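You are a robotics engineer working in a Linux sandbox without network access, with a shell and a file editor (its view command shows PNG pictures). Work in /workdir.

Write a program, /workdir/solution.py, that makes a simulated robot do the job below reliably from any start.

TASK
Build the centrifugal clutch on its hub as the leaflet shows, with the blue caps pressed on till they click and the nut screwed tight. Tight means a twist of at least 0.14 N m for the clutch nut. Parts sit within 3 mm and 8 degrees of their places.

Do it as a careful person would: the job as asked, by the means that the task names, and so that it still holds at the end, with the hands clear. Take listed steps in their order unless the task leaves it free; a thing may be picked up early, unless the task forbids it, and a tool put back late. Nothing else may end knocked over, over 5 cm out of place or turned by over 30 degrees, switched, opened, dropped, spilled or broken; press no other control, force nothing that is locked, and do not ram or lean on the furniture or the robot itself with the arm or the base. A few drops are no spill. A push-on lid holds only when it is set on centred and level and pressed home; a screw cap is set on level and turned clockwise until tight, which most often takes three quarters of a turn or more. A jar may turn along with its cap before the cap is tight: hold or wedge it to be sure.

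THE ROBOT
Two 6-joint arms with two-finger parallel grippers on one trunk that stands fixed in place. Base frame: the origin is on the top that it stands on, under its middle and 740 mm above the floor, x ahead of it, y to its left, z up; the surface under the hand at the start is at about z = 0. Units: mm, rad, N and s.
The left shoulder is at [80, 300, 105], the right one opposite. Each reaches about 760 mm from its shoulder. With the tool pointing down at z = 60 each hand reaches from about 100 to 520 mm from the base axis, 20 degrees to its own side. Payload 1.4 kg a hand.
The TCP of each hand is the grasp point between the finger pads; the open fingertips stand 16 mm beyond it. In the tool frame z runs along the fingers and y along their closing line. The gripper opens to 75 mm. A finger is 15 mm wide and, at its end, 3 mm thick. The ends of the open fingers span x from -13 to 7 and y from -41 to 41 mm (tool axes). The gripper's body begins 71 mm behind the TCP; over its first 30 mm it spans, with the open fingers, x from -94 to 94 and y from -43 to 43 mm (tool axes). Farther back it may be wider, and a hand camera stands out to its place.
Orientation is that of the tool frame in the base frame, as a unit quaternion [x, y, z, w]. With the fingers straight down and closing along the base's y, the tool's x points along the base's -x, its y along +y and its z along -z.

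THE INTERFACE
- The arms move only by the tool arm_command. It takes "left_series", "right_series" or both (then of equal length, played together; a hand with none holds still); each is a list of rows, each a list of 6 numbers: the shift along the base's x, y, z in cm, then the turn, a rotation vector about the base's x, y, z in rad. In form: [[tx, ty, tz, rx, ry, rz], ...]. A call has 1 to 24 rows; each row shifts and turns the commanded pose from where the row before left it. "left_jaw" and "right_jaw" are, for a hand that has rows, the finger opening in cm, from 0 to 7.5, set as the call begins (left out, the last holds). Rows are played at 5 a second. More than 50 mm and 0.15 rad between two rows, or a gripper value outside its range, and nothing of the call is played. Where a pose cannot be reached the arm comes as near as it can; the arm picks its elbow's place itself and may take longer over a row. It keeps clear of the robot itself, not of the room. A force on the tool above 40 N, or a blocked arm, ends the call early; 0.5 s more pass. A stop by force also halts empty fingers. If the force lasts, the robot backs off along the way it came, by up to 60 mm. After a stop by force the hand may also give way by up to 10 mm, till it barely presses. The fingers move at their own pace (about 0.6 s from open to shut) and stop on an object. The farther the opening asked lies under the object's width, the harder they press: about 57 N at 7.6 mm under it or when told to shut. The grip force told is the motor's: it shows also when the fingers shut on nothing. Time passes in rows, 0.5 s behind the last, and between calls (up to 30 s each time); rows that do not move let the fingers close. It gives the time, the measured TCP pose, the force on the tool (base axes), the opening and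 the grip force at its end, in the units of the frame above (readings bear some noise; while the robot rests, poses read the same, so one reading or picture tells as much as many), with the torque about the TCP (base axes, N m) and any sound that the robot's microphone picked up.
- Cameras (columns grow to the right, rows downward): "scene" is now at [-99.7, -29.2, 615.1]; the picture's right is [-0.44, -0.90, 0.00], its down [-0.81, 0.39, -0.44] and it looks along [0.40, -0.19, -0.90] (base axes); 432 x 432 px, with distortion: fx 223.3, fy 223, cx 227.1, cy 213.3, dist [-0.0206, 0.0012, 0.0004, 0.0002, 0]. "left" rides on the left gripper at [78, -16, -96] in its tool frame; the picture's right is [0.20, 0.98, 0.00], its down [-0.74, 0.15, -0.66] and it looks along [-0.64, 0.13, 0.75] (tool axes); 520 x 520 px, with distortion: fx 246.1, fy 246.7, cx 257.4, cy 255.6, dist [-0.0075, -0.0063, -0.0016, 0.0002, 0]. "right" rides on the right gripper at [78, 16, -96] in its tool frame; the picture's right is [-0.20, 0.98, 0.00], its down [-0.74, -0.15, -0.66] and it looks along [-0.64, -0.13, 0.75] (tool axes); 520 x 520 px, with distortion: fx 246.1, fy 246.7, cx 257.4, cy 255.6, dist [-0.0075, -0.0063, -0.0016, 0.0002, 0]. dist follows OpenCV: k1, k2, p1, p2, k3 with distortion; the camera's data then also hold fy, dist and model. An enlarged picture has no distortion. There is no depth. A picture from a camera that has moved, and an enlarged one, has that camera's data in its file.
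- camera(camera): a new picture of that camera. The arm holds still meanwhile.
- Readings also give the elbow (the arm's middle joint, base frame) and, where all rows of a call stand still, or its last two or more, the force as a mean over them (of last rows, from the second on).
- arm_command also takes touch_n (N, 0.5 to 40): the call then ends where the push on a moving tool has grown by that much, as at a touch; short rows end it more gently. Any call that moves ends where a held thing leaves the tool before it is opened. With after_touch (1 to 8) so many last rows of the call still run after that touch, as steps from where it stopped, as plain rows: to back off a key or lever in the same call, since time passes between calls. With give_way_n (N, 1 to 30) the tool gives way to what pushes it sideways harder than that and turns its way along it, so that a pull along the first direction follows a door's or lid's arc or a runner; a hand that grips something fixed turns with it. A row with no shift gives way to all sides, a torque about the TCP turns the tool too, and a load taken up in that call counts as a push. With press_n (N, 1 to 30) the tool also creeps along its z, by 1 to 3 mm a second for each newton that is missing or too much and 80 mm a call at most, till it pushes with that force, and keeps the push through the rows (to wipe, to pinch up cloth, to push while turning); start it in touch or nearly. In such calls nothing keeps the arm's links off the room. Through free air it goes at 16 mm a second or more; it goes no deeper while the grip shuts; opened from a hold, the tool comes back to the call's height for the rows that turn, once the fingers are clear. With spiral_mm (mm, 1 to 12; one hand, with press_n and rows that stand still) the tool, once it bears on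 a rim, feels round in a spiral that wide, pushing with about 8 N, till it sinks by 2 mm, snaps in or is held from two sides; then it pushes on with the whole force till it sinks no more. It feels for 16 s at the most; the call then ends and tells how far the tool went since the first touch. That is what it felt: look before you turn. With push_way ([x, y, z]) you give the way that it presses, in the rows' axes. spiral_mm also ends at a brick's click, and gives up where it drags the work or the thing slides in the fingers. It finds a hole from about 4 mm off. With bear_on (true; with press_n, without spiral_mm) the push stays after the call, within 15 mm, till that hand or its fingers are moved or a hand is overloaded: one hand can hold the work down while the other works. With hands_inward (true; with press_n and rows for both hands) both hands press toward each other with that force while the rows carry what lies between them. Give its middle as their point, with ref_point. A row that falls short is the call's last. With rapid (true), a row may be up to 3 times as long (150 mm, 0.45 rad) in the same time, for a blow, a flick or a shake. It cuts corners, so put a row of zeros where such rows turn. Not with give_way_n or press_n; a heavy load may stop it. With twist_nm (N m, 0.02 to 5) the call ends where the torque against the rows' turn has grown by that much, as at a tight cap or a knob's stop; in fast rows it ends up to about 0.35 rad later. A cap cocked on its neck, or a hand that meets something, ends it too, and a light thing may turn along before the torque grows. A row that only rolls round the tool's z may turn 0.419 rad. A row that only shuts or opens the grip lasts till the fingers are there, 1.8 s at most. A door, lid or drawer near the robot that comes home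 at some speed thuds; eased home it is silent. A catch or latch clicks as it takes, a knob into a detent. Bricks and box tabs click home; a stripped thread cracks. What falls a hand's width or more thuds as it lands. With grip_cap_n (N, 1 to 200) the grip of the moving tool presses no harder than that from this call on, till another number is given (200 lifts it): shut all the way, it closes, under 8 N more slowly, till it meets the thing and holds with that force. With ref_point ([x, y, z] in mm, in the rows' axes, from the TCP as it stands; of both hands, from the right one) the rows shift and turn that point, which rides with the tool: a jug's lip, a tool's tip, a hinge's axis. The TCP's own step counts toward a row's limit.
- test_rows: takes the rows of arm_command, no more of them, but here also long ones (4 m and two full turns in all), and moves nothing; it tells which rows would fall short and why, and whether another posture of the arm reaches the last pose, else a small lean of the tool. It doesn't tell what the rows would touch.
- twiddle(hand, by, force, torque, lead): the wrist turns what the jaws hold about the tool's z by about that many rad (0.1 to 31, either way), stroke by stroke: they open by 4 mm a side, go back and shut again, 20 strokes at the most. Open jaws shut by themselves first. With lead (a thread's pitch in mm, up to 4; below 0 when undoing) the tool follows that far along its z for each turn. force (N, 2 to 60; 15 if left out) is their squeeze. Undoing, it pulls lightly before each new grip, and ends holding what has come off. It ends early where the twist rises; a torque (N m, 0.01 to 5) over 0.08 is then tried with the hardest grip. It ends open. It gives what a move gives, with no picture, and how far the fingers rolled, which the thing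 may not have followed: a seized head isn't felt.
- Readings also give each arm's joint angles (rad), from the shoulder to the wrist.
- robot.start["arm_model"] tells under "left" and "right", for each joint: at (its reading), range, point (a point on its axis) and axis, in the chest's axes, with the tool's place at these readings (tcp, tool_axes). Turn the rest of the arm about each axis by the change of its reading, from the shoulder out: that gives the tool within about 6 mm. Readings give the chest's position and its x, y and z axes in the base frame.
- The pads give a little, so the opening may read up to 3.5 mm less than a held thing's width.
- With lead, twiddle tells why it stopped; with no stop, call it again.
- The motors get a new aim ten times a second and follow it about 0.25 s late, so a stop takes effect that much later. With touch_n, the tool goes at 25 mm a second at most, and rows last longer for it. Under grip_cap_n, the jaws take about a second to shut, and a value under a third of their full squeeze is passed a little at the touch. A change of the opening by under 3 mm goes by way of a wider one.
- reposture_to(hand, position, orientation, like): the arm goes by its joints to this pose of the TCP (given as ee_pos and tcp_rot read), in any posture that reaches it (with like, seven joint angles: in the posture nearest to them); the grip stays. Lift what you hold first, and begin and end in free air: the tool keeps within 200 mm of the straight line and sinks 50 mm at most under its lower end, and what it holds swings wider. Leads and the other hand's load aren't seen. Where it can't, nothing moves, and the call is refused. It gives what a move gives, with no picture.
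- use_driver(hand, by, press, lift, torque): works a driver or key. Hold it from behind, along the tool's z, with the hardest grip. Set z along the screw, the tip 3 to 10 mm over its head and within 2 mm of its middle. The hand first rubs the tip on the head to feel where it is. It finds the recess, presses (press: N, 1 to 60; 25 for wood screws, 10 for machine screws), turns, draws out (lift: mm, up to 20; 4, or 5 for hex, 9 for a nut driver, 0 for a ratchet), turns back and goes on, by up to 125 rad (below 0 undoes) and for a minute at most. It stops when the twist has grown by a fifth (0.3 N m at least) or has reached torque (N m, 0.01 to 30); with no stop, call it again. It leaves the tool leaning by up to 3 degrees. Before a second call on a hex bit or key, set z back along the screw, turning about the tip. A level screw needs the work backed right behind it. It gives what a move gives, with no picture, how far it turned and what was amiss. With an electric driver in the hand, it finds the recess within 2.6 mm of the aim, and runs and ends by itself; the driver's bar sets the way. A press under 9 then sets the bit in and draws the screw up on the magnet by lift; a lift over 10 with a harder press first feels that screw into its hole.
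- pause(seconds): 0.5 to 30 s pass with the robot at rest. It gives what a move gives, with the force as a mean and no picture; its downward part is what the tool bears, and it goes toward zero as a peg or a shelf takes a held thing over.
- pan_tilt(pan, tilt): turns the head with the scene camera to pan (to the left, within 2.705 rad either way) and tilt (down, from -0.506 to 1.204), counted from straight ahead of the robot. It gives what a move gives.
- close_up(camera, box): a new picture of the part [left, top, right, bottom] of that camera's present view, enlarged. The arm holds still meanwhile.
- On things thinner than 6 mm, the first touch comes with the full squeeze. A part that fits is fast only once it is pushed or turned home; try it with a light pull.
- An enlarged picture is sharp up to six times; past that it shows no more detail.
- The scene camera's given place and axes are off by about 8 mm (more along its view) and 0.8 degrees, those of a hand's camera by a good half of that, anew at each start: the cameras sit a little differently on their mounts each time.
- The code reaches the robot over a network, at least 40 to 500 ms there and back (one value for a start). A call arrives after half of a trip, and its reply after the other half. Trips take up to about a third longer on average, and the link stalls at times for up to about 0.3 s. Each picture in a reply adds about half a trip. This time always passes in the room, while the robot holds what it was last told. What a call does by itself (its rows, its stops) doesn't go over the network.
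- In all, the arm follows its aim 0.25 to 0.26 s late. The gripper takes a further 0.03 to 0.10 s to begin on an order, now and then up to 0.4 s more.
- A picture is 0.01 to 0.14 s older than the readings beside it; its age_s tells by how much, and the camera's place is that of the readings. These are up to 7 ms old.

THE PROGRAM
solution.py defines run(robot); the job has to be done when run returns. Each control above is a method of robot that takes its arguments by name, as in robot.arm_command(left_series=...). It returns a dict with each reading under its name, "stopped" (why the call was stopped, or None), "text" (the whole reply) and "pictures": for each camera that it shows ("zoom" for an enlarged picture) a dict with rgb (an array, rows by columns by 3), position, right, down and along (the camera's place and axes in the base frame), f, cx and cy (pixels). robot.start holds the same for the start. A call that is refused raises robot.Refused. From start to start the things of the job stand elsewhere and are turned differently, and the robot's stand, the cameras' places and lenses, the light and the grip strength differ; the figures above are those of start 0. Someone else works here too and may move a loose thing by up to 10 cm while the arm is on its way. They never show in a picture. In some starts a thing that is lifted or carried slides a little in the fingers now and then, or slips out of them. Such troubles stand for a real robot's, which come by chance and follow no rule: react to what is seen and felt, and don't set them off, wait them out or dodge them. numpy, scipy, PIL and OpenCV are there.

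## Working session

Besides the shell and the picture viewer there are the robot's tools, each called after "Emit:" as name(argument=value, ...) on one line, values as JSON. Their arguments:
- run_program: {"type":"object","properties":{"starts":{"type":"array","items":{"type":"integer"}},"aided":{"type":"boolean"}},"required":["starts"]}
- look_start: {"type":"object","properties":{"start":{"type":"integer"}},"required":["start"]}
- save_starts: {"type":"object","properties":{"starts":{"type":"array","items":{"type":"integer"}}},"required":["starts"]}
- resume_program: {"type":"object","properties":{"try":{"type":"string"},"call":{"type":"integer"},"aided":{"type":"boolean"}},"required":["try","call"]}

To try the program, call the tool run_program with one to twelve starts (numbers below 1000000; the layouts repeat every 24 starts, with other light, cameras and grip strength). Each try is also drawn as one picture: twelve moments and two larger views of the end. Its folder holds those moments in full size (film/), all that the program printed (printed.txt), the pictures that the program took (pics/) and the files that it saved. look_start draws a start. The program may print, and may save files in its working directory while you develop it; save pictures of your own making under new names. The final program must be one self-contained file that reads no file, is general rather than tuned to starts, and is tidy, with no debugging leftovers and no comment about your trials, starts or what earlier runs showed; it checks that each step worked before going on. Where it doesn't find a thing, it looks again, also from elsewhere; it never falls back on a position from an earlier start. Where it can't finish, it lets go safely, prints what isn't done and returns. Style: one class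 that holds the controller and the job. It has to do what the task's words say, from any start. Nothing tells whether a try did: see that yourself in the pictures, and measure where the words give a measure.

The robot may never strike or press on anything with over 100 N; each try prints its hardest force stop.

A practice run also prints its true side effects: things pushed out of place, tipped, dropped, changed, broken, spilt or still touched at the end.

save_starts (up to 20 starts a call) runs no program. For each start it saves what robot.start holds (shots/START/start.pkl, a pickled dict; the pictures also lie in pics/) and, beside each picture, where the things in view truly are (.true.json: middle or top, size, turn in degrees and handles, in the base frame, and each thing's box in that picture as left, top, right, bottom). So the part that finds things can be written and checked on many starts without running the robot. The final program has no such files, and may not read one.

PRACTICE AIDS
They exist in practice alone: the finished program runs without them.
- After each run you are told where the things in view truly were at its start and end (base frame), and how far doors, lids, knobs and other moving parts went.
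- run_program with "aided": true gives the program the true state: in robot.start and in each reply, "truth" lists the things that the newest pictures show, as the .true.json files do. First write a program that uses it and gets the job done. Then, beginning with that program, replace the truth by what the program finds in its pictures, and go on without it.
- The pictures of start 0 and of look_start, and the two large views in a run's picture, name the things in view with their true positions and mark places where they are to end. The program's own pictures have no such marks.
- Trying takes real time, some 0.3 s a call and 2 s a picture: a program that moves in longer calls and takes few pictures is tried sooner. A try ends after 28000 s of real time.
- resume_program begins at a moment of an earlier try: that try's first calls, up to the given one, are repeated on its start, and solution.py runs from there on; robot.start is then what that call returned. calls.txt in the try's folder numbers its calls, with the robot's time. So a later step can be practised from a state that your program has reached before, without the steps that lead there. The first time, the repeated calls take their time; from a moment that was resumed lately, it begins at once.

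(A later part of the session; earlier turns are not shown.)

View /workdir/view/a.jpg

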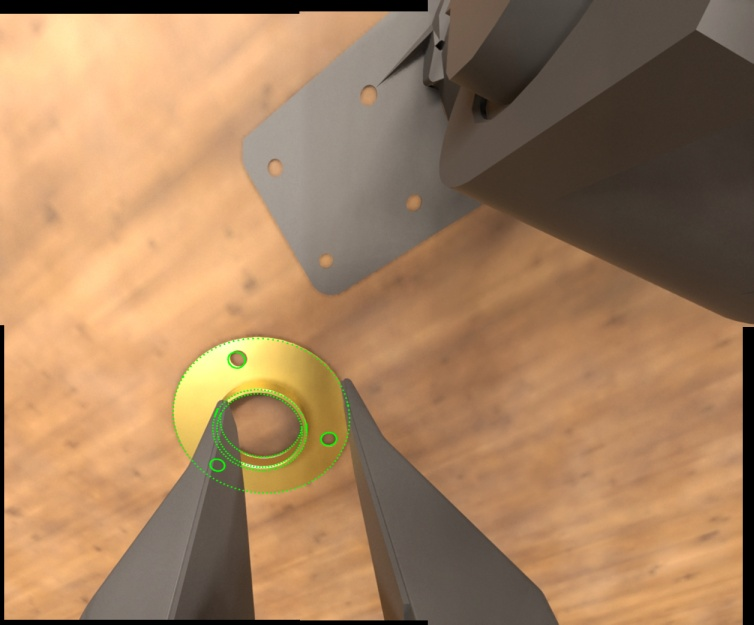

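```bash
cd /workdir && wc -l src/*.py && cat src/e_job.py
```

```text
  373 src/a_geom.py
  258 src/b_models.py
   97 src/c_arm.py
  214 src/d_survey.py
  780 src/e_job.py
 1722 total


# ---------------------------------------------------------------- the job

HEAD_TILT = 1.1
LEANS = range(-24, 33, 8)
NUT_GRASP = KINDS["nut"].grips[0] @ leaning(0)


class ClutchBuilder:
    """Steers the two arms by their cameras and builds the clutch."""

    def __init__(self, robot):
        self.robot = robot
        self.reading = robot.start
        self.arms = [self.new_arm(side) for side in ARM_FEET]
        self.hub = self.head = self.area = None
        self.floors, self.fixtures = [], []
        self.fitted, self.loose, self.runners_up = [], [], []
        self.mishaps, self.mirages = [], []
        self.heard = ""
        self.unsure = False
        self.unchecked_seat = None
        self.relays = 0

    def new_arm(self, side):
        arm = Record(side=side, foot=ARM_FEET[side], error=USUAL_ERROR.copy(), doubt=np.diag(ERROR_SPREAD ** 2),
                     play=0.0, view=make_view(self.robot.start["pictures"][side]), part=None, grasp=None,
                     width=0, resting=False, knows_hub=False)
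        arm.aim = self.read_tool(arm)
        arm.mount = arm.given_mount = inv(arm.view.pose) @ arm.aim
        arm.joints = joints_for(arm.foot, arm.aim)
        return arm

    # ------------------------------------------------------------ moving

    def read_tool(self, arm):
        turn = Rotation.from_quat(self.reading[arm.side + "_tcp_rot"])
        return pose(turn.as_matrix(), self.reading[arm.side + "_ee_pos"])

    def tool(self, arm):
        return true_tool(arm, self.read_tool(arm), arm.error)

    def opening(self, arm):
        return self.reading[arm.side + "_opening"]

    def take_reading(self, arm, reading):
        """What was learnt about one posture fades as the arm leaves it."""
        self.reading, arm.resting = reading, False
        self.heard += "".join(line for line in reading["text"].splitlines() if "heard" in line)
        joints = joints_for(arm.foot, self.read_tool(arm))
        arm.play = np.clip(arm.play - joints[0] + arm.joints[0], -BACKLASH, BACKLASH)
        kept = np.r_[np.ones(18), np.full(6, np.exp(-0.03 - norm(joints - arm.joints) / 0.8))]
        arm.error = arm.error * kept
        arm.doubt = arm.doubt * np.outer(kept, kept) + np.diag(ERROR_SPREAD ** 2 * (1.00002 - kept ** 2))
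        arm.joints = joints

    def play(self, arm, aims, jaw=None, **options):
        """Command these poses, a row each. Returns False if the twist asked for ended it early."""
        if jaw is not None:
            options[arm.side + "_jaw"] = float(np.clip(jaw, 0, 75)) / 10
        for first in range(0, len(aims), 24):
            way = [arm.aim, *aims[first:first + 24]]
            rows = [np.r_[(b - a)[:3, 3] / 10, rotvec(b @ inv(a))].tolist() for a, b in zip(way, way[1:])]
            self.take_reading(arm, self.robot.arm_command(**{arm.side + "_series": rows}, **options))
            arm.aim, stopped = way[-1], self.reading["stopped"]
            if stopped:
                arm.aim = self.read_tool(arm)
                if "twist_nm" in options and "torque" in stopped:
                    return False
                raise RuntimeError(f"the {arm.side} arm was stopped: {stopped}")
        return True

    def take_up_lag(self, arm):
        """Count further moves from where the free hand has come to rest. Returns how far that is off."""
        off, arm.aim = step_of(inv(arm.aim) @ self.read_tool(arm)), self.read_tool(arm)
        note("lag", off)
        return off

    def glide(self, arm, postures, **options):
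        """Move through these sets of joint angles, easing into the last."""
        postures = [joints_for(arm.foot, arm.aim), *np.clip(postures, *JOINT_RANGE)]
        aims = [arm.aim] + [T for a, b in zip(postures, postures[1:]) for T in sweep(arm.foot, a, b)]
        nearly = aims[-1] @ nudge(0.25 * step_of(inv(aims[-1]) @ aims[-2]))
        self.play(arm, aims[1:-1] + [nearly, aims[-1], aims[-1]], **options)

    def slide(self, arm, by, pace):
        """Shift the commanded pose by so much, no farther than pace in a row."""
        shares = np.r_[np.linspace(0, 1, int(norm(by) / pace) + 2)[1:], 1]
        self.play(arm, [shift(*by * share) @ arm.aim for share in shares])

    def settle(self, arm, point, goal, within, tries=6):
        """Ease the sticking joints on till a point of the tool is at its goal."""
        for _ in range(tries):
            off = goal - apply(self.tool(arm), point)
            if norm(off * [1, 1, 0.5]) < within:
                return
            self.play(arm, [shift(*np.clip(0.8 * off, -4, 4)) @ arm.aim])

    def blocks(self, without=None):
        """Everything that stands on the floors."""
        parts = [part for part in self.loose + self.fitted if part is not without]
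        return self.fixtures + [each for part in parts for each in part_blocks(part)]

    def travel(self, arm, target, **options):
        """Go up, across and down to a tool pose, no higher than it takes to stay clear."""
        balls, blocks = hand_balls(self.opening(arm)), self.floors + self.blocks(arm.part)
        if arm.part:
            load = apply(inv(arm.grasp), KINDS[arm.part.name].form.edges[::5, :3])
            balls = np.r_[balls, np.c_[load, np.full(len(load), 2)]]
        ends = self.tool(arm), target
        for height in min(T[2, 3] for T in ends) + np.arange(0, 260, 15):
            up, down = ([joints_to_reach(arm, raised(arm, T, z)) for z in
                         np.linspace(T[2, 3], max(height, T[2, 3]), int(max(height - T[2, 3], 0) / 35 + 1.99))]
                        for T in ends)
            across = [true_tool(arm, tool_at(arm.foot, joints), arm.error) for joints in
                      np.linspace(up[-1], down[-1], int(norm(up[-1] - down[-1]) / 0.06) + 2)]
            if clearance(np.array(across), balls, blocks).min() > 16:
                break
        self.glide(arm, up[1:] + down[::-1], **options)
        off = self.take_up_lag(arm)
        if norm(off[:3]) > 15 or norm(off[3:]) > 6 * DEG:
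            raise RuntimeError(f"the {arm.side} arm did not arrive")

    def rise(self, arm, *heights):
        T = self.tool(arm)
        self.glide(arm, [joints_to_reach(arm, raised(arm, T, T[2, 3] + height)) for height in heights])

    def rest(self, but=None):
        """Lift the arms out of each other's way and out of the head's view."""
        for arm in self.arms:
            if arm is not but and not arm.resting:
                self.travel(arm, true_tool(arm, tool_at(arm.foot, REST), arm.error))
                arm.resting = True

    # ------------------------------------------------------------ looking with a hand

    def enlarge(self, camera, whole, pixels):
        """A close-up of the part of a camera's view that holds these pixels."""
        full = len(whole.rgb)
        low, high = np.clip([pixels.min(0), pixels.max(0)], 0, full)
        size = int(np.clip((high - low).max(), np.ceil(full / 6), full))
        left, top = np.clip((low + high - size) / 2, 0, full - size).astype(int).tolist()
        reply = self.robot.close_up(camera=camera, box=[left, top, left + size, top + size])
        return make_view(reply["pictures"]["zoom"])

    def hand_view(self, arm, form, T, margin):
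        """A close-up of a shape at T (camera frame)."""
        points = apply(T, form.edges[:, :3])
        pixels = project(arm.view, np.r_[points - margin * (X + Y), points + margin * (X + Y)])
        return self.enlarge(arm.side, arm.view, pixels)

    def hand(self, arm):
        """The shape of the hand and its pose before its own camera."""
        opening = self.opening(arm)
        return shape(hulls=[*both_fingers(FINGER_TIP, opening), *both_fingers(FINGER_ROOT, opening), PALM]), arm.mount

    def mask_hand(self, arm, view):
        for hull in self.hand(arm)[0].hulls:
            corners = cv2.convexHull(np.int32(project(view, apply(arm.mount, hull))))
            cv2.polylines(cv2.fillConvexPoly(view.masked, corners, 1), [corners], True, 1, int(view.f / 100) + 1)

    def find_fingers(self, arm):
        """Learn from the open fingertips how the camera sits on the hand."""
        fingers = shape(hulls=both_fingers(FINGER_TIP, self.opening(arm)))
        view = self.enlarge(arm.side, arm.view, project(arm.view, arm.mount[:3, 3]) + [[-105], [105]])
        found = locate(view, fingers, [shift(0, 0, depth) @ arm.mount for depth in range(-14, 15, 2)],
                       12, 0.5, [5, 5, 5, 0.003, 0.003, 0.003])
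        trace(view, "fingers", fingers, found, arm.mount)
        if found.score > 0.5:
            arm.mount = found.pose

    def sight(self, arm, form, where, spread, grain, others, turns, least):
        """Find a shape that should be at where, within spread, and correct the arm's error by it.

        Returns its pose, or None if it is not seen there.
        """
        read = self.read_tool(arm)

        def expected(error):
            return arm.mount @ inv(true_tool(arm, read, error)) @ where

        guess = expected(arm.error)
        slope = np.array([step_of(inv(guess) @ expected(arm.error + step)) for step in np.eye(24) * 1e-4]).T / 1e-4
        doubt = slope @ arm.doubt @ slope.T + np.diag(np.square(spread))
        vague = np.sqrt(np.linalg.eigvalsh(doubt[:3, :3])[-1])
        radius = 3 * vague + 3
        view = self.hand_view(arm, form, guess, radius)
        self.mask_hand(arm, view)
        read = view.pose @ arm.given_mount
        guess = expected(arm.error)
        others = [(other, guess @ inv(where) @ T) for other, T in others]
        if arm.part:
            others.append((KINDS[arm.part.name].form, arm.mount @ inv(arm.grasp)))
        depths = np.arange(-int(vague / 2.5), int(vague / 2.5) + 1) * 5
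        guesses = [shift(*unit(guess[:3, 3]) * depth) @ guess @ spin(turn) for depth in depths for turn in turns]
        leeway = 2 * doubt + np.diag([1, 1, 1, 1e-4, 1e-4, 1e-4])
        found = locate(view, form, guesses, radius, grain, leeway, others, keep=4)
        if len(turns) > 3:
            found = best(fit(view, form, found.pose @ spin(turn), leeway, 2 * grain * view.f / guess[2, 3], others) for turn in turns)
            period = len(turns) * (turns[1] - turns[0])
            found.pose = found.pose @ spin(-period * np.round(rotvec(inv(guess) @ found.pose)[2] / period))
            found = fit(view, form, found.pose, leeway, 3, others)
        trace(view, "sight %.1f" % vague, form, found, guess, others)
        if found.score < least or found.shown < 0.08:
            return None
        gain = arm.doubt @ slope.T @ np.linalg.solve(np.eye(6) + found.info @ doubt, found.info)
        arm.error = arm.error + gain @ step_of(inv(guess) @ found.pose)
        arm.doubt = arm.doubt - gain @ slope @ arm.doubt
        arm.doubt = (arm.doubt + arm.doubt.T) / 2
        return true_tool(arm, read, arm.error) @ inv(arm.mount) @ found.pose

    def built(self, base, without=None):
        return [(base, self.hub)] + [(KINDS[part.name].form, part.pose) for part in self.fitted if part is not without]

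    def sight_hub(self, arm):
        spread = [0.1, 0.1, 0.2, 0.002, 0.002, 0.002]
        turns = [0] if arm.knows_hub else np.array([-3, 0, 3]) * DEG
        if self.sight(arm, HUB, self.hub, spread, 1.5, self.built(HUB)[1:], turns, 0.45) is None:
            arm.doubt, arm.knows_hub = np.diag(ERROR_SPREAD ** 2), False
            raise RuntimeError(f"the {arm.side} hand does not find the hub")
        arm.knows_hub = True

    def sight_part(self, arm, part, spread, any_turn=False):
        """Measure the pose of a part that should be within spread of where it was. Returns whether it is seen."""
        sort, folds = KINDS[part.name], len(KINDS[part.name].turns)
        any_turn = any_turn and 1 < folds < ROUND and upright(part)
        turns = (fractions(60 // folds | 1, 1) - 0.5) * 2 * np.pi / folds if any_turn else [0]
        yaw = 0.3 if any_turn else 1e-3 if folds == ROUND else 0.05
        lean = 0.03 if upright(part) and part.name != "washer" else 0.1
        spread = [spread, spread, min(spread, 3) if upright(part) else spread, lean, lean, yaw]
        seen = self.sight(arm, sort.form, part.pose, spread, sort.grain, self.built(SPINDLE, part), turns, 0.48)
        if seen is not None:
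            part.pose = seen
        return seen is not None

    def sight_load(self, arm):
        """Measure how the part sits between the fingers."""
        sort, guess = KINDS[arm.part.name], arm.mount @ inv(arm.grasp)
        self.check_grip(arm)
        view = self.hand_view(arm, sort.form, guess, 6)
        yaw = 1e-3 if len(sort.turns) == ROUND else 0.05
        spread, hand = [2, 2, 2, 0.03, 0.03, yaw], [self.hand(arm)]
        found = locate(view, sort.form, [guess], 7, sort.grain, spread, hand)
        if found.score < 0.65:
            pivot = arm.mount @ shift(-2, 0, 10)
            turns = [0] if len(sort.turns) == ROUND else range(-12, 13, 4)
            guesses = [pivot @ pose(rot(np.array([0, nod, turn]) * DEG)) @ inv(pivot) @ guess
                       for nod in range(-20, 21, 5) for turn in turns]
            again = locate(view, sort.form, guesses, 7, sort.grain, spread, hand, keep=6)
            found = again if again.score > found.score + 0.08 else found
        trace(view, "load", sort.form, found, guess, [self.hand(arm)])
        if found.score < 0.45:
            raise RuntimeError(f"the {arm.part.name} does not sit right in the fingers")
        arm.grasp = inv(found.pose) @ arm.mount

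    def look_at(self, arm, point):
        """Bring a hand to where its camera sees a point from as near as is safe."""
        eye = inv(arm.mount)[:3, 3]
        poses = np.array([shift(*point) @ turn @ pose(leaning(lean * DEG)) @ shift(*-eye - far * GAZE)
                          for far in (220, 270, 330, 400, 480) for lean in range(-20, 51, 10) for turn in turns_of(18)])
        rays = riding(poses, eye[None]) - point
        blocks = self.floors + self.blocks()
        costs = self.pose_costs(arm, poses, self.opening(arm), 10) + norm(rays[:, 0]) / 100 - 5 * unit(rays)[:, 0, 2]
        costs += 9 * (clearance(poses, hand_balls(self.opening(arm)), blocks) < 35)
        costs += 3 * (gaps(point + rays * np.linspace(0.1, 1, 16)[:, None], blocks).min(1) < 0)
        self.rest(but=arm)
        self.travel(arm, poses[costs.argmin()])

    def take_over(self, arm):
        """Make room for an arm, and let it learn its error from the hub if it has not yet."""
        self.rest(but=arm)
        if not arm.knows_hub:
            self.look_at(arm, apply(self.hub, DISC_TOP * Z))
            self.sight_hub(arm)

    def nearest_arm(self, point):
        return min(self.arms, key=lambda arm: norm(arm.foot - point))

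    # ------------------------------------------------------------ finding the jig and the parts

    def whole_view(self, camera):
        return make_view(self.robot.camera(camera=camera)["pictures"][camera])
< truncated lines 291-505 >
...de)
        if not self.sight_part(arm, part, 1):
            raise RuntimeError(f"the {part.name} is lost from sight")
        target = part.pose @ grasp
        self.glide(arm, [joints_to_reach(arm, target)])
        self.settle(arm, BETWEEN_TIPS, apply(target, BETWEEN_TIPS), 0.9, 3)
        note("pick", part.name, step_of(inv(target) @ self.tool(arm)))
        if norm((self.tool(arm) - target)[:3, 3]) > 4:
            raise RuntimeError(f"the fingers do not get round the {part.name}")
        arm.part, arm.grasp, arm.width = part, plan.putting if upright(part) else grasp, plan.width
        self.forget(part)
        self.play(arm, [shift(0, 0, -2 * (part.name == "washer")) @ arm.aim], jaw=0, grip_cap_n=sort.force)
        note("grip", self.opening(arm), self.reading[arm.side + "_grip_force"])
        try:
            self.check_grip(arm)
            self.slide(arm, 14 * Z, 7)
            self.sight_load(arm)
        except RuntimeError:
            self.glide(arm, [joints_to_reach(arm, target)])
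            self.let_go(arm, wide)
            raise
        return True

    def let_go(self, arm, opening):
        """Take the load off the fingers, open them and draw them up."""
        arm.part = None
        self.play(arm, sweep(arm.foot, joints_for(arm.foot, arm.aim), arm.joints))
        self.play(arm, [arm.aim] * 2, jaw=max(opening, self.opening(arm) + 4), grip_cap_n=200)
        self.rise(arm, 6, 14, 30)

    def load_foot(self, arm):
        """The middle of the held part's foot, in the tool frame."""
        return apply(inv(arm.grasp), KINDS[arm.part.name].foot)

    def lower_to(self, arm, height, beyond, within):
        """Lower the held part to a height; where it catches, ease it round under a light push."""
        point = self.load_foot(arm)
        self.slide(arm, (height - beyond - apply(true_tool(arm, arm.aim, arm.error), point)[2]) * Z, 5)
        for radius in (2.5, 5, None):
            note("lowered", height, apply(self.tool(arm), point)[2], self.reading[arm.side + "_ft_force"], self.opening(arm))
            self.check_grip(arm)
            if apply(self.tool(arm), point)[2] < height + within:
                return True
            if radius:
                circle = [shift(*polar(radius, angle), 0) @ arm.aim for angle in np.arange(12) * np.pi / 4]
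                self.play(arm, circle + [arm.aim])
        return False

    def hover(self, arm, seat, height):
        """Hold the part level and right above its seat, with its foot at a height."""
        above = shift(0, 0, height - seat[2, 3]) @ seat
        for _ in range(3):
            T = above @ arm.grasp
            self.glide(arm, [joints_to_reach(arm, raised(arm, T, z)) for z in np.linspace(self.tool(arm)[2, 3], T[2, 3], 3)])
            self.sight_load(arm)
            self.sight_hub(arm)
            askew = norm(rotvec(inv(above @ arm.grasp) @ self.tool(arm)))
            if askew < DEG:
                break
        if askew > 4 * DEG:
            raise RuntimeError(f"the {arm.side} arm cannot hold the {arm.part.name} level over its seat")
        self.settle(arm, self.load_foot(arm), apply(above, KINDS[arm.part.name].foot), 0.6)
        note("settled", step_of(inv(above) @ self.tool(arm) @ inv(arm.grasp)))

    def set_down(self, arm, place, grasp):
        """Stand the held part on the bench, with the hand as it is in that grasp."""
        part, target = arm.part, self.best_turn(arm, place, grasp, 15) @ grasp
        self.travel(arm, shift(0, 0, 18) @ target)
        self.check_grip(arm)
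        self.slide(arm, -22 * Z, 6)
        self.let_go(arm, arm.width + 11)
        self.remember(part.name, place, 1 if upright(part) and not self.unsure else SURE)

    def put_on(self, plan):
        """Lower the held part onto its seat, let it go and see how it sits."""
        arm, part, step = plan.arm, plan.part, STEPS[plan.part.name]
        height, nut = plan.place[2, 3], part.name == "nut"
        seat = self.stroke(arm)[0] if nut else self.best_turn(arm, plan.place, arm.grasp, step.entries[0] + 4 - height)
        high = shift(0, 0, SHAFT_TOP + 14 - height) @ seat @ arm.grasp
        self.travel(arm, raised(arm, high, high[2, 3]))
        if KINDS[part.name].span > 30:
            self.sight_load(arm)
        self.check_grip(arm)
        self.sight_hub(arm)
        self.heard, self.unchecked_seat = "", self.free_seats(part.name)[plan.index]
        for _ in range(3):
            self.hover(arm, seat, step.entries[0] + 2.5)
            if self.start_thread(arm) if nut else all(self.lower_to(arm, entry - 4, 6, 0.5) for entry in step.entries):
                break
        else:
            raise RuntimeError(f"the {part.name} does not go on")
        if not nut:
            self.lower_to(arm, height + step.short, 7, 3)
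        self.let_go(arm, arm.width + 5)
        if not self.inspect(arm, part.name):
            raise RuntimeError(f"the {part.name} is not seen on its seat")

    def inspect(self, arm, name):
        """Look for a part on the seat last worked at. It counts as fitted if it sits right, and else as still loose."""
        seat, leeway = self.unchecked_seat, STEPS[name].short * (name == "nut")
        right = Record(name=name, pose=self.hub @ STEPS[name].seats[seat], seat=seat, clicked=self.clicked())
        part = Record(name=name, pose=shift(0, 0, leeway) @ right.pose)
        self.sight_hub(arm)
        if not self.sight_part(arm, part, 2.5, any_turn=name != "plate"):
            return False
        if name == "washer" and self.sight_part(arm, next(each for each in self.fitted if each.name == "bearing"), 0.5):
            return False  # a washer would hide the bearing: that was the drum's boss
        off, self.unchecked_seat = middle(part) - middle(right), None
        note("INSPECT", name, off, angle_between(part.pose[:3, 2], Z) / DEG)
        if norm(off[:2]) < 3 and off[2] < 4 + leeway and part.pose[2, 2] > np.cos(7 * DEG):
            right.pose = part.pose if name == "nut" else right.pose
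            self.fitted.append(right)
        else:
            self.remember(name, part.pose, 1)
        return True

    # ------------------------------------------------------------ the caps and the nut

    def clicked(self):
        """Whether a cap was heard to snap on, and not to pop off again."""
        return max(self.heard.rfind("snap"), self.heard.rfind("click")) > self.heard.rfind("pop")

    def press_cap(self, cap):
        """Press a cap with the shut fingertips till it clicks, or firmly if it has clicked before."""
        targets = cap.pose @ turns_of(ROUND) @ leaning(0, (KINDS["cap"].height + 5) * Z)
        arm = min(self.arms, key=lambda arm: self.pose_costs(arm, targets, 3, 6, cap).min() + arm.resting)
        self.take_over(arm)
        target = targets[self.pose_costs(arm, targets, 3, 6, cap).argmin()]
        self.travel(arm, shift(0, 0, 6) @ target, jaw=3)
        self.sight_hub(arm)
        self.glide(arm, [joints_to_reach(arm, target)])
        self.settle(arm, BETWEEN_TIPS, apply(target, BETWEEN_TIPS), 1)
        self.heard, idle = "", self.reading[arm.side + "_ft_force"][2]
        for _ in range(10):
            self.slide(arm, -7 * Z, 3)
            note("pressed", step_of(inv(target) @ self.tool(arm)), self.reading[arm.side + "_ft_force"])
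            if self.clicked() or abs(self.reading[arm.side + "_ft_force"][2] - idle) > (12 if cap.clicked else 25):
                break
        self.rise(arm, 0, 10, 20)
        cap.clicked |= self.clicked()
        if not cap.clicked:
            raise RuntimeError("a cap has not clicked")
        return True

    def turn_nut(self, arm, seats, height, **options):
        """Lead the fingers through these turns of the nut, with its foot at a height."""
        joints = joints_to_reach(arm, shift(0, 0, height - seats[0][2, 3]) @ seats @ arm.grasp)
        return self.play(arm, [tool_at(arm.foot, each) for each in np.clip(joints, *JOINT_RANGE)], **options)

    def start_thread(self, arm):
        """Set the nut on the shaft, give it a first turn, and try with a light pull whether it has caught."""
        stroke = self.stroke(arm)
        stroke = stroke[norm((stroke @ arm.grasp - self.tool(arm))[:, :3, 0]).argmin():]
        top = stroke[0][2, 3] + STEPS["nut"].short
        self.lower_to(arm, top, 4, 1.5)
        if self.turn_nut(arm, stroke, top - 4, twist_nm=0.3):
            self.slide(arm, 12 * Z, 6)
            note("pulled", apply(self.tool(arm), self.load_foot(arm))[2], self.reading[arm.side + "_ft_force"])
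            if apply(self.tool(arm), self.load_foot(arm))[2] < top + 3.5:
                return True
        done = norm((stroke @ arm.grasp - self.tool(arm))[:, :3, 0]).argmin()
        self.turn_nut(arm, stroke[done::-1], top + 6)
        return False

    def tighten(self, nut):
        """Run the nut down stroke by stroke till it stands firm against the wrist."""
        arm = self.screwing_arm()
        self.take_over(arm)
        stroke, arm.grasp = self.stroke(arm), NUT_GRASP
        self.travel(arm, raised(arm, stroke[0] @ arm.grasp, SHAFT_TOP + 42))
        self.play(arm, [arm.aim], jaw=32, grip_cap_n=200)
        self.sight_hub(arm)
        self.glide(arm, [joints_to_reach(arm, raised(arm, stroke[0] @ arm.grasp, nut.pose[2, 3] + up)) for up in (36, 28, 21)])
        at, limit, idle = 0, 0.25, 0.05
        for _ in range(30):
            self.sight_part(arm, nut, 1, any_turn=True)
            height = np.clip(nut.pose[2, 3], stroke[0][2, 3], stroke[0][2, 3] + 8) - PITCH / 2
            start = np.abs(wrap(heading(stroke[:12, :2, 0].T) - heading(nut.pose[:, 0]), np.pi / 3)).argmin()
            back = np.linspace(at, start, abs(at - start) // 4 + 2).round().astype(int)
            self.turn_nut(arm, stroke[[*back[1:], start]], height, rapid=True)
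            self.take_up_lag(arm)
            self.turn_nut(arm, stroke[[start]], height, jaw=0)
            if abs(self.opening(arm) - KINDS["nut"].width) > 4:
                raise RuntimeError("the nut is not between the fingers")
            tight = False
            if self.turn_nut(arm, stroke[start + 1:], height, twist_nm=limit):
                idle = self.reading[arm.side + "_torque"][2]
            else:
                self.play(arm, [self.hub @ spin(-turn * DEG) @ inv(self.hub) @ arm.aim for turn in (3.5, 7, 7, 7)])
                tight, limit = self.reading[arm.side + "_torque"][2] - idle > TIGHT, min(limit + 0.03, 0.4)
            note("stroke", start, nut.pose[2, 3], self.opening(arm), idle, self.reading[arm.side + "_torque"][2], self.reading[arm.side + "_ft_force"])
            nut.pose = pose(self.tool(arm) @ inv(arm.grasp), apply(self.hub, height * Z))
            if tight:
                self.let_go(arm, 32)
                return True
            self.play(arm, [arm.aim], jaw=32)
            at = norm((stroke - nut.pose)[:, :3, 0]).argmin()
        raise RuntimeError("the nut does not get tight")

    # ------------------------------------------------------------ the whole job

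    def clear_hands(self):
        """Set down what a hand still holds, and open fingers that are shut on something."""
        for arm in self.arms:
            if arm.part and self.opening(arm) > 3:
                self.set_down(arm, min(self.free_places(arm.part.name), key=lambda place: self.pose_costs(
                    arm, place @ KINDS[arm.part.name].turns @ arm.grasp, self.opening(arm), 15).min()), arm.grasp)
            elif not arm.resting:
                self.let_go(arm, 20)

    def insist(self, action, *arguments, tries):
        """Repeat an action till it has worked. After a mishap, clear the hands and trust nothing seen before."""
        for _ in range(tries):
            try:
                if self.unsure:
                    self.clear_hands()
                if action(*arguments):
                    self.mishaps, self.relays, self.unsure = [], 0, False
                    return True
            except (RuntimeError, self.robot.Refused) as trouble:
                print(f"Trying again: {trouble}.")
                note("TROUBLE", trouble)
                self.mishaps += [self.tool(arm) for arm in self.arms if not arm.resting]
                self.unsure = True
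        return False

    def fit_one(self, name, left):
        """Do the next thing that it takes to fit a part of this kind. Returns whether only so many seats are left."""
        if self.unchecked_seat is not None:
            point = apply(self.hub @ STEPS[name].seats[self.unchecked_seat], KINDS[name].middle)
            arm = self.nearest_arm(point)
            self.look_at(arm, point)
            self.inspect(arm, name)
            self.unchecked_seat = None
        if len(self.free_seats(name)) > left:
            parts, self.unsure = self.seek(name), False
            direct = self.plan_fitting(parts)
            plan = direct if direct.cost < 4 else cheapest([direct, self.plan_relay(parts)])
            note("PLAN", name, direct.cost, plan.cost)
            if plan.cost == np.inf:
                self.forget(parts[0])
                self.mirages.append(parts[0])
                raise RuntimeError(f"no hand can take a {name}")
            if self.pick(plan):
                if plan is direct:
                    self.put_on(plan)
                else:
                    self.relays += upright(plan.part)
                    self.set_down(plan.arm, plan.place, plan.arm.grasp if upright(plan.part) else plan.putting)
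        return len(self.free_seats(name)) <= left

    def build(self):
        """Follow the leaflet. Returns what is not done."""
        if self.hub is None:
            for arm in self.arms:
                self.find_fingers(arm)
            if not self.insist(self.find_hub, tries=3):
                return ["the hub was not found, so nothing is built"]
        undone = []
        for name, step in STEPS.items():
            for left in reversed(range(len(step.seats))):
                if len(self.free_seats(name)) <= left:
                    continue
                checkpoint(self)
                if not self.insist(self.fit_one, name, left, tries=12):
                    return undone + [f"{each}: {len(self.free_seats(each))} not fitted" for each in STEPS if self.free_seats(each)]
                if name == "cap" and not (self.insist(self.press_cap, self.fitted[-1], tries=3) or self.fitted[-1].clicked):
                    undone.append("a cap was pressed but not heard to click")
        checkpoint(self)
        if not self.insist(self.tighten, self.fitted[-1], tries=4):
            undone.append("the nut is not tight")
        return undone

    def withdraw(self):
        self.rest()
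        return True


def run(robot):
    builder = ClutchBuilder(robot)
    undone = builder.build()
    builder.insist(builder.withdraw, tries=4)
    print("Not done: " + "; ".join(undone) + "." if undone else "The clutch is built.")
```

```bash
cd /workdir && sed -n 286,510p src/e_job.py
```

```text
        """A sharp picture of these points, put together from close-ups so many pixels apart."""
        pixels = project(whole, apply(inv(whole.pose), points))
        pixels = pixels[in_picture(whole, pixels)]
        if not len(pixels):
            raise RuntimeError(f"the {camera} camera does not see the bench")
        corners = np.unique((pixels - pixels.min(0)) // stride, axis=0) * stride + pixels.min(0)
        return stitch(whole, [self.enlarge(camera, whole, corner + [[-3], [stride + 3]]) for corner in corners])

    def find_hub(self):
        """Turn the head to the hub, and learn from the jig how the head's camera truly stands over the bench."""
        self.rest()
        for pan in (0, -0.6, 0.6, -1.2, 1.2):
            self.robot.pan_tilt(pan=pan, tilt=HEAD_TILT)
            near = red_middle(self.whole_view("scene"))
            if near is None:
                continue
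            self.robot.pan_tilt(pan=float(heading(near + 400 * X)), tilt=HEAD_TILT)
            around = np.mgrid[-360:361:30, -360:361:30, 0:1].reshape(3, -1).T
            view = self.tiled_view("scene", self.whole_view("scene"), near + around[norm(around) < 360], 100)
            found = find_jig(view, near)
            trace(view, "jig", JIG, found, found.pose)
            if found.score > 0.5:
                self.hub = on_bench(view.pose @ found.pose)
                self.head = view.pose = self.hub @ inv(found.pose)
                scenery = scenery_blocks(find_leaflet(view, self.hub))
                self.area = work_area(self.hub, scenery)
                self.floors, self.fixtures = jig_blocks(self.hub)
                self.fixtures += scenery
                return True
        raise RuntimeError("the hub is nowhere to be seen")

    def free_seats(self, name):
        taken = [part.seat for part in self.fitted if part.name == name]
        return [seat for seat in range(len(STEPS[name].seats)) if seat not in taken]

    def bench_colour(self, whole):
        bare = self.area[gaps(self.area, self.floors[1:]) > 10]
        pixels = project(whole, apply(inv(whole.pose), bare))
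        pixels = np.r_[pixels[in_sight(whole, bare, self.blocks())], [whole.lens[:2, 2]]]
        return np.median(sample(whole.smooth, pixels[None])[0], 0)

    def rank(self, parts):
        """Of each kind, believe in as many of these parts as the clutch still lacks."""
        self.loose, self.runners_up = [], []
        for part in apart(parts):
            lacking = len(self.free_seats(part.name)) > sum(each.name == part.name for each in self.loose)
            (self.loose if lacking else self.runners_up).append(part)

    def remember(self, name, T, merit):
        self.rank(self.loose + self.runners_up + [Record(name=name, pose=T, merit=merit, by_hand=merit > SURE)])

    def forget(self, part):
        self.loose, self.runners_up = ([each for each in parts if each is not part] for parts in (self.loose, self.runners_up))

    def survey(self):
        """Look for all loose parts with the head. Returns which points of the work area it sees."""
        self.rest()
        whole = self.whole_view("scene")
        whole.pose = self.head
        wanted = {name: len(self.free_seats(name)) for name in STEPS if self.free_seats(name)}
        view = self.tiled_view("scene", whole, self.area, 66)
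        found = find_parts(view, wanted, self.area, self.floors, self.built(JIG), self.bench_colour(whole))
        for part in found:
            part.by_hand = False
            part.merit -= 0.15 * sum(each.name == part.name and overlap(part, each) for each in self.mirages)
        self.rank(found + [part for part in self.loose if part.by_hand])
        show(view, self.loose + self.runners_up, self.loose)
        return in_sight(whole, self.area, self.blocks())

    def survey_by_hand(self, name, point):
        """The same for one kind of part, with a hand's camera and round a point. It may also lie on the clutch."""
        arm = min(self.arms, key=lambda arm: norm(arm.foot - point) + 60 * arm.resting)
        self.take_over(arm)
        self.look_at(arm, point)
        whole, patch = self.whole_view(arm.side), norm(self.area - point) < 170
        whole.pose = self.tool(arm) @ inv(arm.mount)
        view = self.tiled_view(arm.side, whole, self.area[patch], 200)
        self.mask_hand(arm, whole)
        self.mask_hand(arm, view)
        clutch = solid_blocks(SPINDLE, self.hub) + [each for part in self.fitted for each in part_blocks(part)]
        floors = self.floors + [each for each in clutch if each[3] >= 14]
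        found = find_parts(view, {name: len(STEPS[name].seats)}, self.area[patch], floors, self.built(JIG), self.bench_colour(whole))
        seats = apply(self.hub, riding(np.array(STEPS[name].seats), KINDS[name].middle[None])[:, 0])
        found = [part for part in found if norm(seats - middle(part)).min() > 12]
        for part in found:
            part.by_hand = True
        self.rank(found + [part for part in self.loose + self.runners_up if part.name != name or all(
            norm(middle(part) - middle(each)) > 20 for each in found if each.merit > SURE)])
        show(view, self.loose + self.runners_up, self.loose)
        return patch & in_sight(whole, self.area, self.blocks())

    def seek(self, name):
        """Loose parts of a kind that are known for sure. Till there is one, a hand looks at what is
        doubtful or tipped, the head looks again, and then the hands look where it is least well seen."""
        chances = np.exp(-(norm(self.area - self.hub[:3, 3]) / 400) ** 2)
        seen = self.survey() if self.unsure else None
        for least in [SURE] * 14 + [*np.linspace(SURE, LIKELY, 8)]:
            parts = [part for part in self.loose + self.runners_up if part.name == name]
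            sure = [part for part in parts if (part.merit > least if part.by_hand else
                                               part.merit > SURE and upright(part) and len(self.mishaps) < 2)]
            doubtful = [part for part in parts if part.merit > LIKELY and not part.by_hand]
            if sure:
                return sure[:len(self.free_seats(name))]
            if doubtful:
                self.forget(doubtful[0])
                self.survey_by_hand(name, middle(doubtful[0]))
                if not any(part.name == name and part.by_hand and part.merit > SURE for part in self.loose):
                    self.mirages.append(doubtful[0])
            elif seen is None:
                seen = self.survey()
            else:
                chances[seen] *= 0.05
                point = self.area[((norm(self.area - self.area[:, None]) < 70) @ chances).argmax()]
                seen = self.survey_by_hand(name, point) | (norm(self.area - point) < 50)
        raise RuntimeError(f"no {name} is to be seen")

    # ------------------------------------------------------------ planning

    def pose_costs(self, arm, poses, opening, rise, without=None):
        """How awkward each tool pose is: near a joint's limit, there or rise higher, near things or
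        the robot itself, with the camera's view blocked, or like one in which something went wrong."""
        joints = joints_to_reach(arm, poses)
        spare = np.minimum(slack(joints), slack(joints_to_reach(arm, shift(0, 0, rise) @ poses)))
        costs = np.where((spare > 0.015) & (poses[..., 2, 2] < -0.6), 2 * np.exp(-np.abs(spare) / 0.05), np.inf)
        costs += 0.05 * joints[..., 5] ** 2
        fair = np.isfinite(costs)
        if fair.any():
            poses, balls, blocks = poses[fair], hand_balls(opening), self.blocks(without)
            sightline = np.c_[np.linspace(BETWEEN_TIPS, inv(arm.mount)[:3, 3], 14)[2:], np.full(12, 6)]
            costs[fair] += (crowding(clearance(poses, balls, blocks) / 2)
                            + crowding((clearance(poses, balls, self.floors) + 2) / 0.7)
                            + crowding(np.minimum(*(body_gap(arm, shift(0, 0, up) @ poses, opening) for up in (0, 40))) / 8)
                            + np.clip(1 - clearance(poses, sightline, blocks) / 5, 0, 1.5)
                            + sum(2 * np.exp(-(norm((poses - T)[:, :2, 3]) / 25) ** 2 - (norm((poses - T)[:, :3, 0]) / 0.5) ** 2)
                                  for T in self.mishaps))
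        return costs

    def plan(self, arm, part, places, rise, leans=LEANS):
        """The ways for an arm to take a part and set it on one of these places."""
        puts = np.array(places)[:, None] @ KINDS[part.name].turns
        for grasp in upright_grasps(part, leans) if upright(part) else righting_grasps(part):
            taking = self.pose_costs(arm, part.pose @ grasp.taking, grasp.width + 11, 15, part)
            if np.isfinite(taking).any():
                putting = self.pose_costs(arm, puts @ grasp.putting, grasp.width + 4, rise, part).min(1)
                for index, place in enumerate(places):
                    yield Record(cost=grasp.cost + taking.min() + putting[index], arm=arm, part=part, index=index, place=place,
                                 taking=grasp.taking[taking.argmin()], putting=grasp.putting, width=grasp.width)

    def plan_fitting(self, parts):
        """The best way to put one of these parts of a kind on a free seat."""
        name, step = parts[0].name, STEPS[parts[0].name]
        seats = [self.hub @ step.seats[seat] for seat in self.free_seats(name)]
        arms = [self.screwing_arm()] if name == "nut" else self.arms
        rise = step.entries[0] + 4 - seats[0][2, 3]
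        return cheapest(plan for arm in arms for part in parts if upright(part)
                        for plan in self.plan(arm, part, seats, rise, [0] if name == "nut" else LEANS))

    def plan_relay(self, parts):
        """The best way to stand one of these parts on the bench where it is easy to take and fit."""
        places = self.free_places(parts[0].name)
        onward = [min(self.plan_fitting([Record(name=parts[0].name, pose=place)]).cost, 50) for place in places]
        plans = [plan for arm in self.arms for part in parts for plan in self.plan(arm, part, places, 15)]
        for plan in plans:
            plan.cost += onward[plan.index] + 1.5 + 2 * self.relays
        return cheapest(plans)

    def free_places(self, name):
        """Places on the bare bench, with room round them, that both hands reach."""
        sort = KINDS[name]
        spots = np.mgrid[140:400:20, -200:201:20, 0:1].reshape(3, -1).T
        room = gaps(spots, self.floors[1:] + self.blocks()) - sort.span
        merit = np.minimum(room, 50) - np.maximum(np.max([norm((spots - arm.foot)[:, :2]) for arm in self.arms], 0) - 360, 0) / 4
        first = spots[merit.argmax()]
        second = spots[np.where(norm(spots - first) > 50, merit, -999).argmax()]
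        return [shift(*spot) @ turn @ shift(*-sort.foot) for spot in (first, second)
                for turn in turns_of(8)[:max(8 // len(sort.turns), 1)]]

    def stroke(self, arm):
        """The nut's seat in turns 5 degrees apart, as far round clockwise as an arm can follow."""
        seats = self.hub @ STEPS["nut"].seats[0] @ np.r_[turns_of(72), turns_of(72)][::-1]
        nut = next((part for part in self.fitted if part.name == "nut"), None)
        costs = self.pose_costs(arm, seats @ NUT_GRASP, 32, 9, nut)
        return max(np.split(seats, np.nonzero(costs > 7)[0]), key=len)[2:-3]

    def screwing_arm(self):
        return max(self.arms, key=lambda arm: len(self.stroke(arm)) - norm(arm.foot - self.hub[:3, 3]) / 20)

    def best_turn(self, arm, place, grasp, rise):
        """Of the turns in which the held part suits a place, the easiest for the arm."""
        places = place @ KINDS[arm.part.name].turns
        return places[self.pose_costs(arm, places @ grasp, arm.width + 4, rise, arm.part).argmin()]

    # ------------------------------------------------------------ handling parts

    def check_grip(self, arm):
        if abs(self.opening(arm) + 1 - arm.width) > 4:
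            raise RuntimeError(f"the {arm.part.name} is not between the fingers")

    def pick(self, plan):
        """Take a part up. Returns False if from near by it turns out to lie so that it needs a new plan."""
        arm, part, sort = plan.arm, plan.part, KINDS[plan.part.name]
        self.take_over(arm)
        grasp, wide = plan.taking, plan.width + 11
        planned = part.pose @ grasp
        above = max(each[2] for each in part_blocks(part)) - apply(planned, BETWEEN_TIPS)[2]
        self.travel(arm, raised(arm, planned, planned[2, 3] + above + 28), jaw=wide if self.opening(arm) > wide else None)
        if not self.sight_part(arm, part, 5, any_turn=True):
            self.forget(part)
            raise RuntimeError(f"the {part.name} is not where it was seen")
        target = part.pose @ grasp
        if norm(rotvec(inv(planned) @ target)) > 12 * DEG:
            return False
        self.glide(arm, [joints_to_reach(arm, raised(arm, target, target[2, 3] + above + 5))], jaw=wide)
        if not self.sight_part(arm, part, 1):
            raise RuntimeError(f"the {part.name} is lost from sight")
        target = part.pose @ grasp
        self.glide(arm, [joints_to_reach(arm, target)])
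        self.settle(arm, BETWEEN_TIPS, apply(target, BETWEEN_TIPS), 0.9, 3)
        note("pick", part.name, step_of(inv(target) @ self.tool(arm)))
        if norm((self.tool(arm) - target)[:3, 3]) > 4:
            raise RuntimeError(f"the fingers do not get round the {part.name}")
        arm.part, arm.grasp, arm.width = part, plan.putting if upright(part) else grasp, plan.width
        self.forget(part)
        self.play(arm, [shift(0, 0, -2 * (part.name == "washer")) @ arm.aim], jaw=0, grip_cap_n=sort.force)
        note("grip", self.opening(arm), self.reading[arm.side + "_grip_force"])
```

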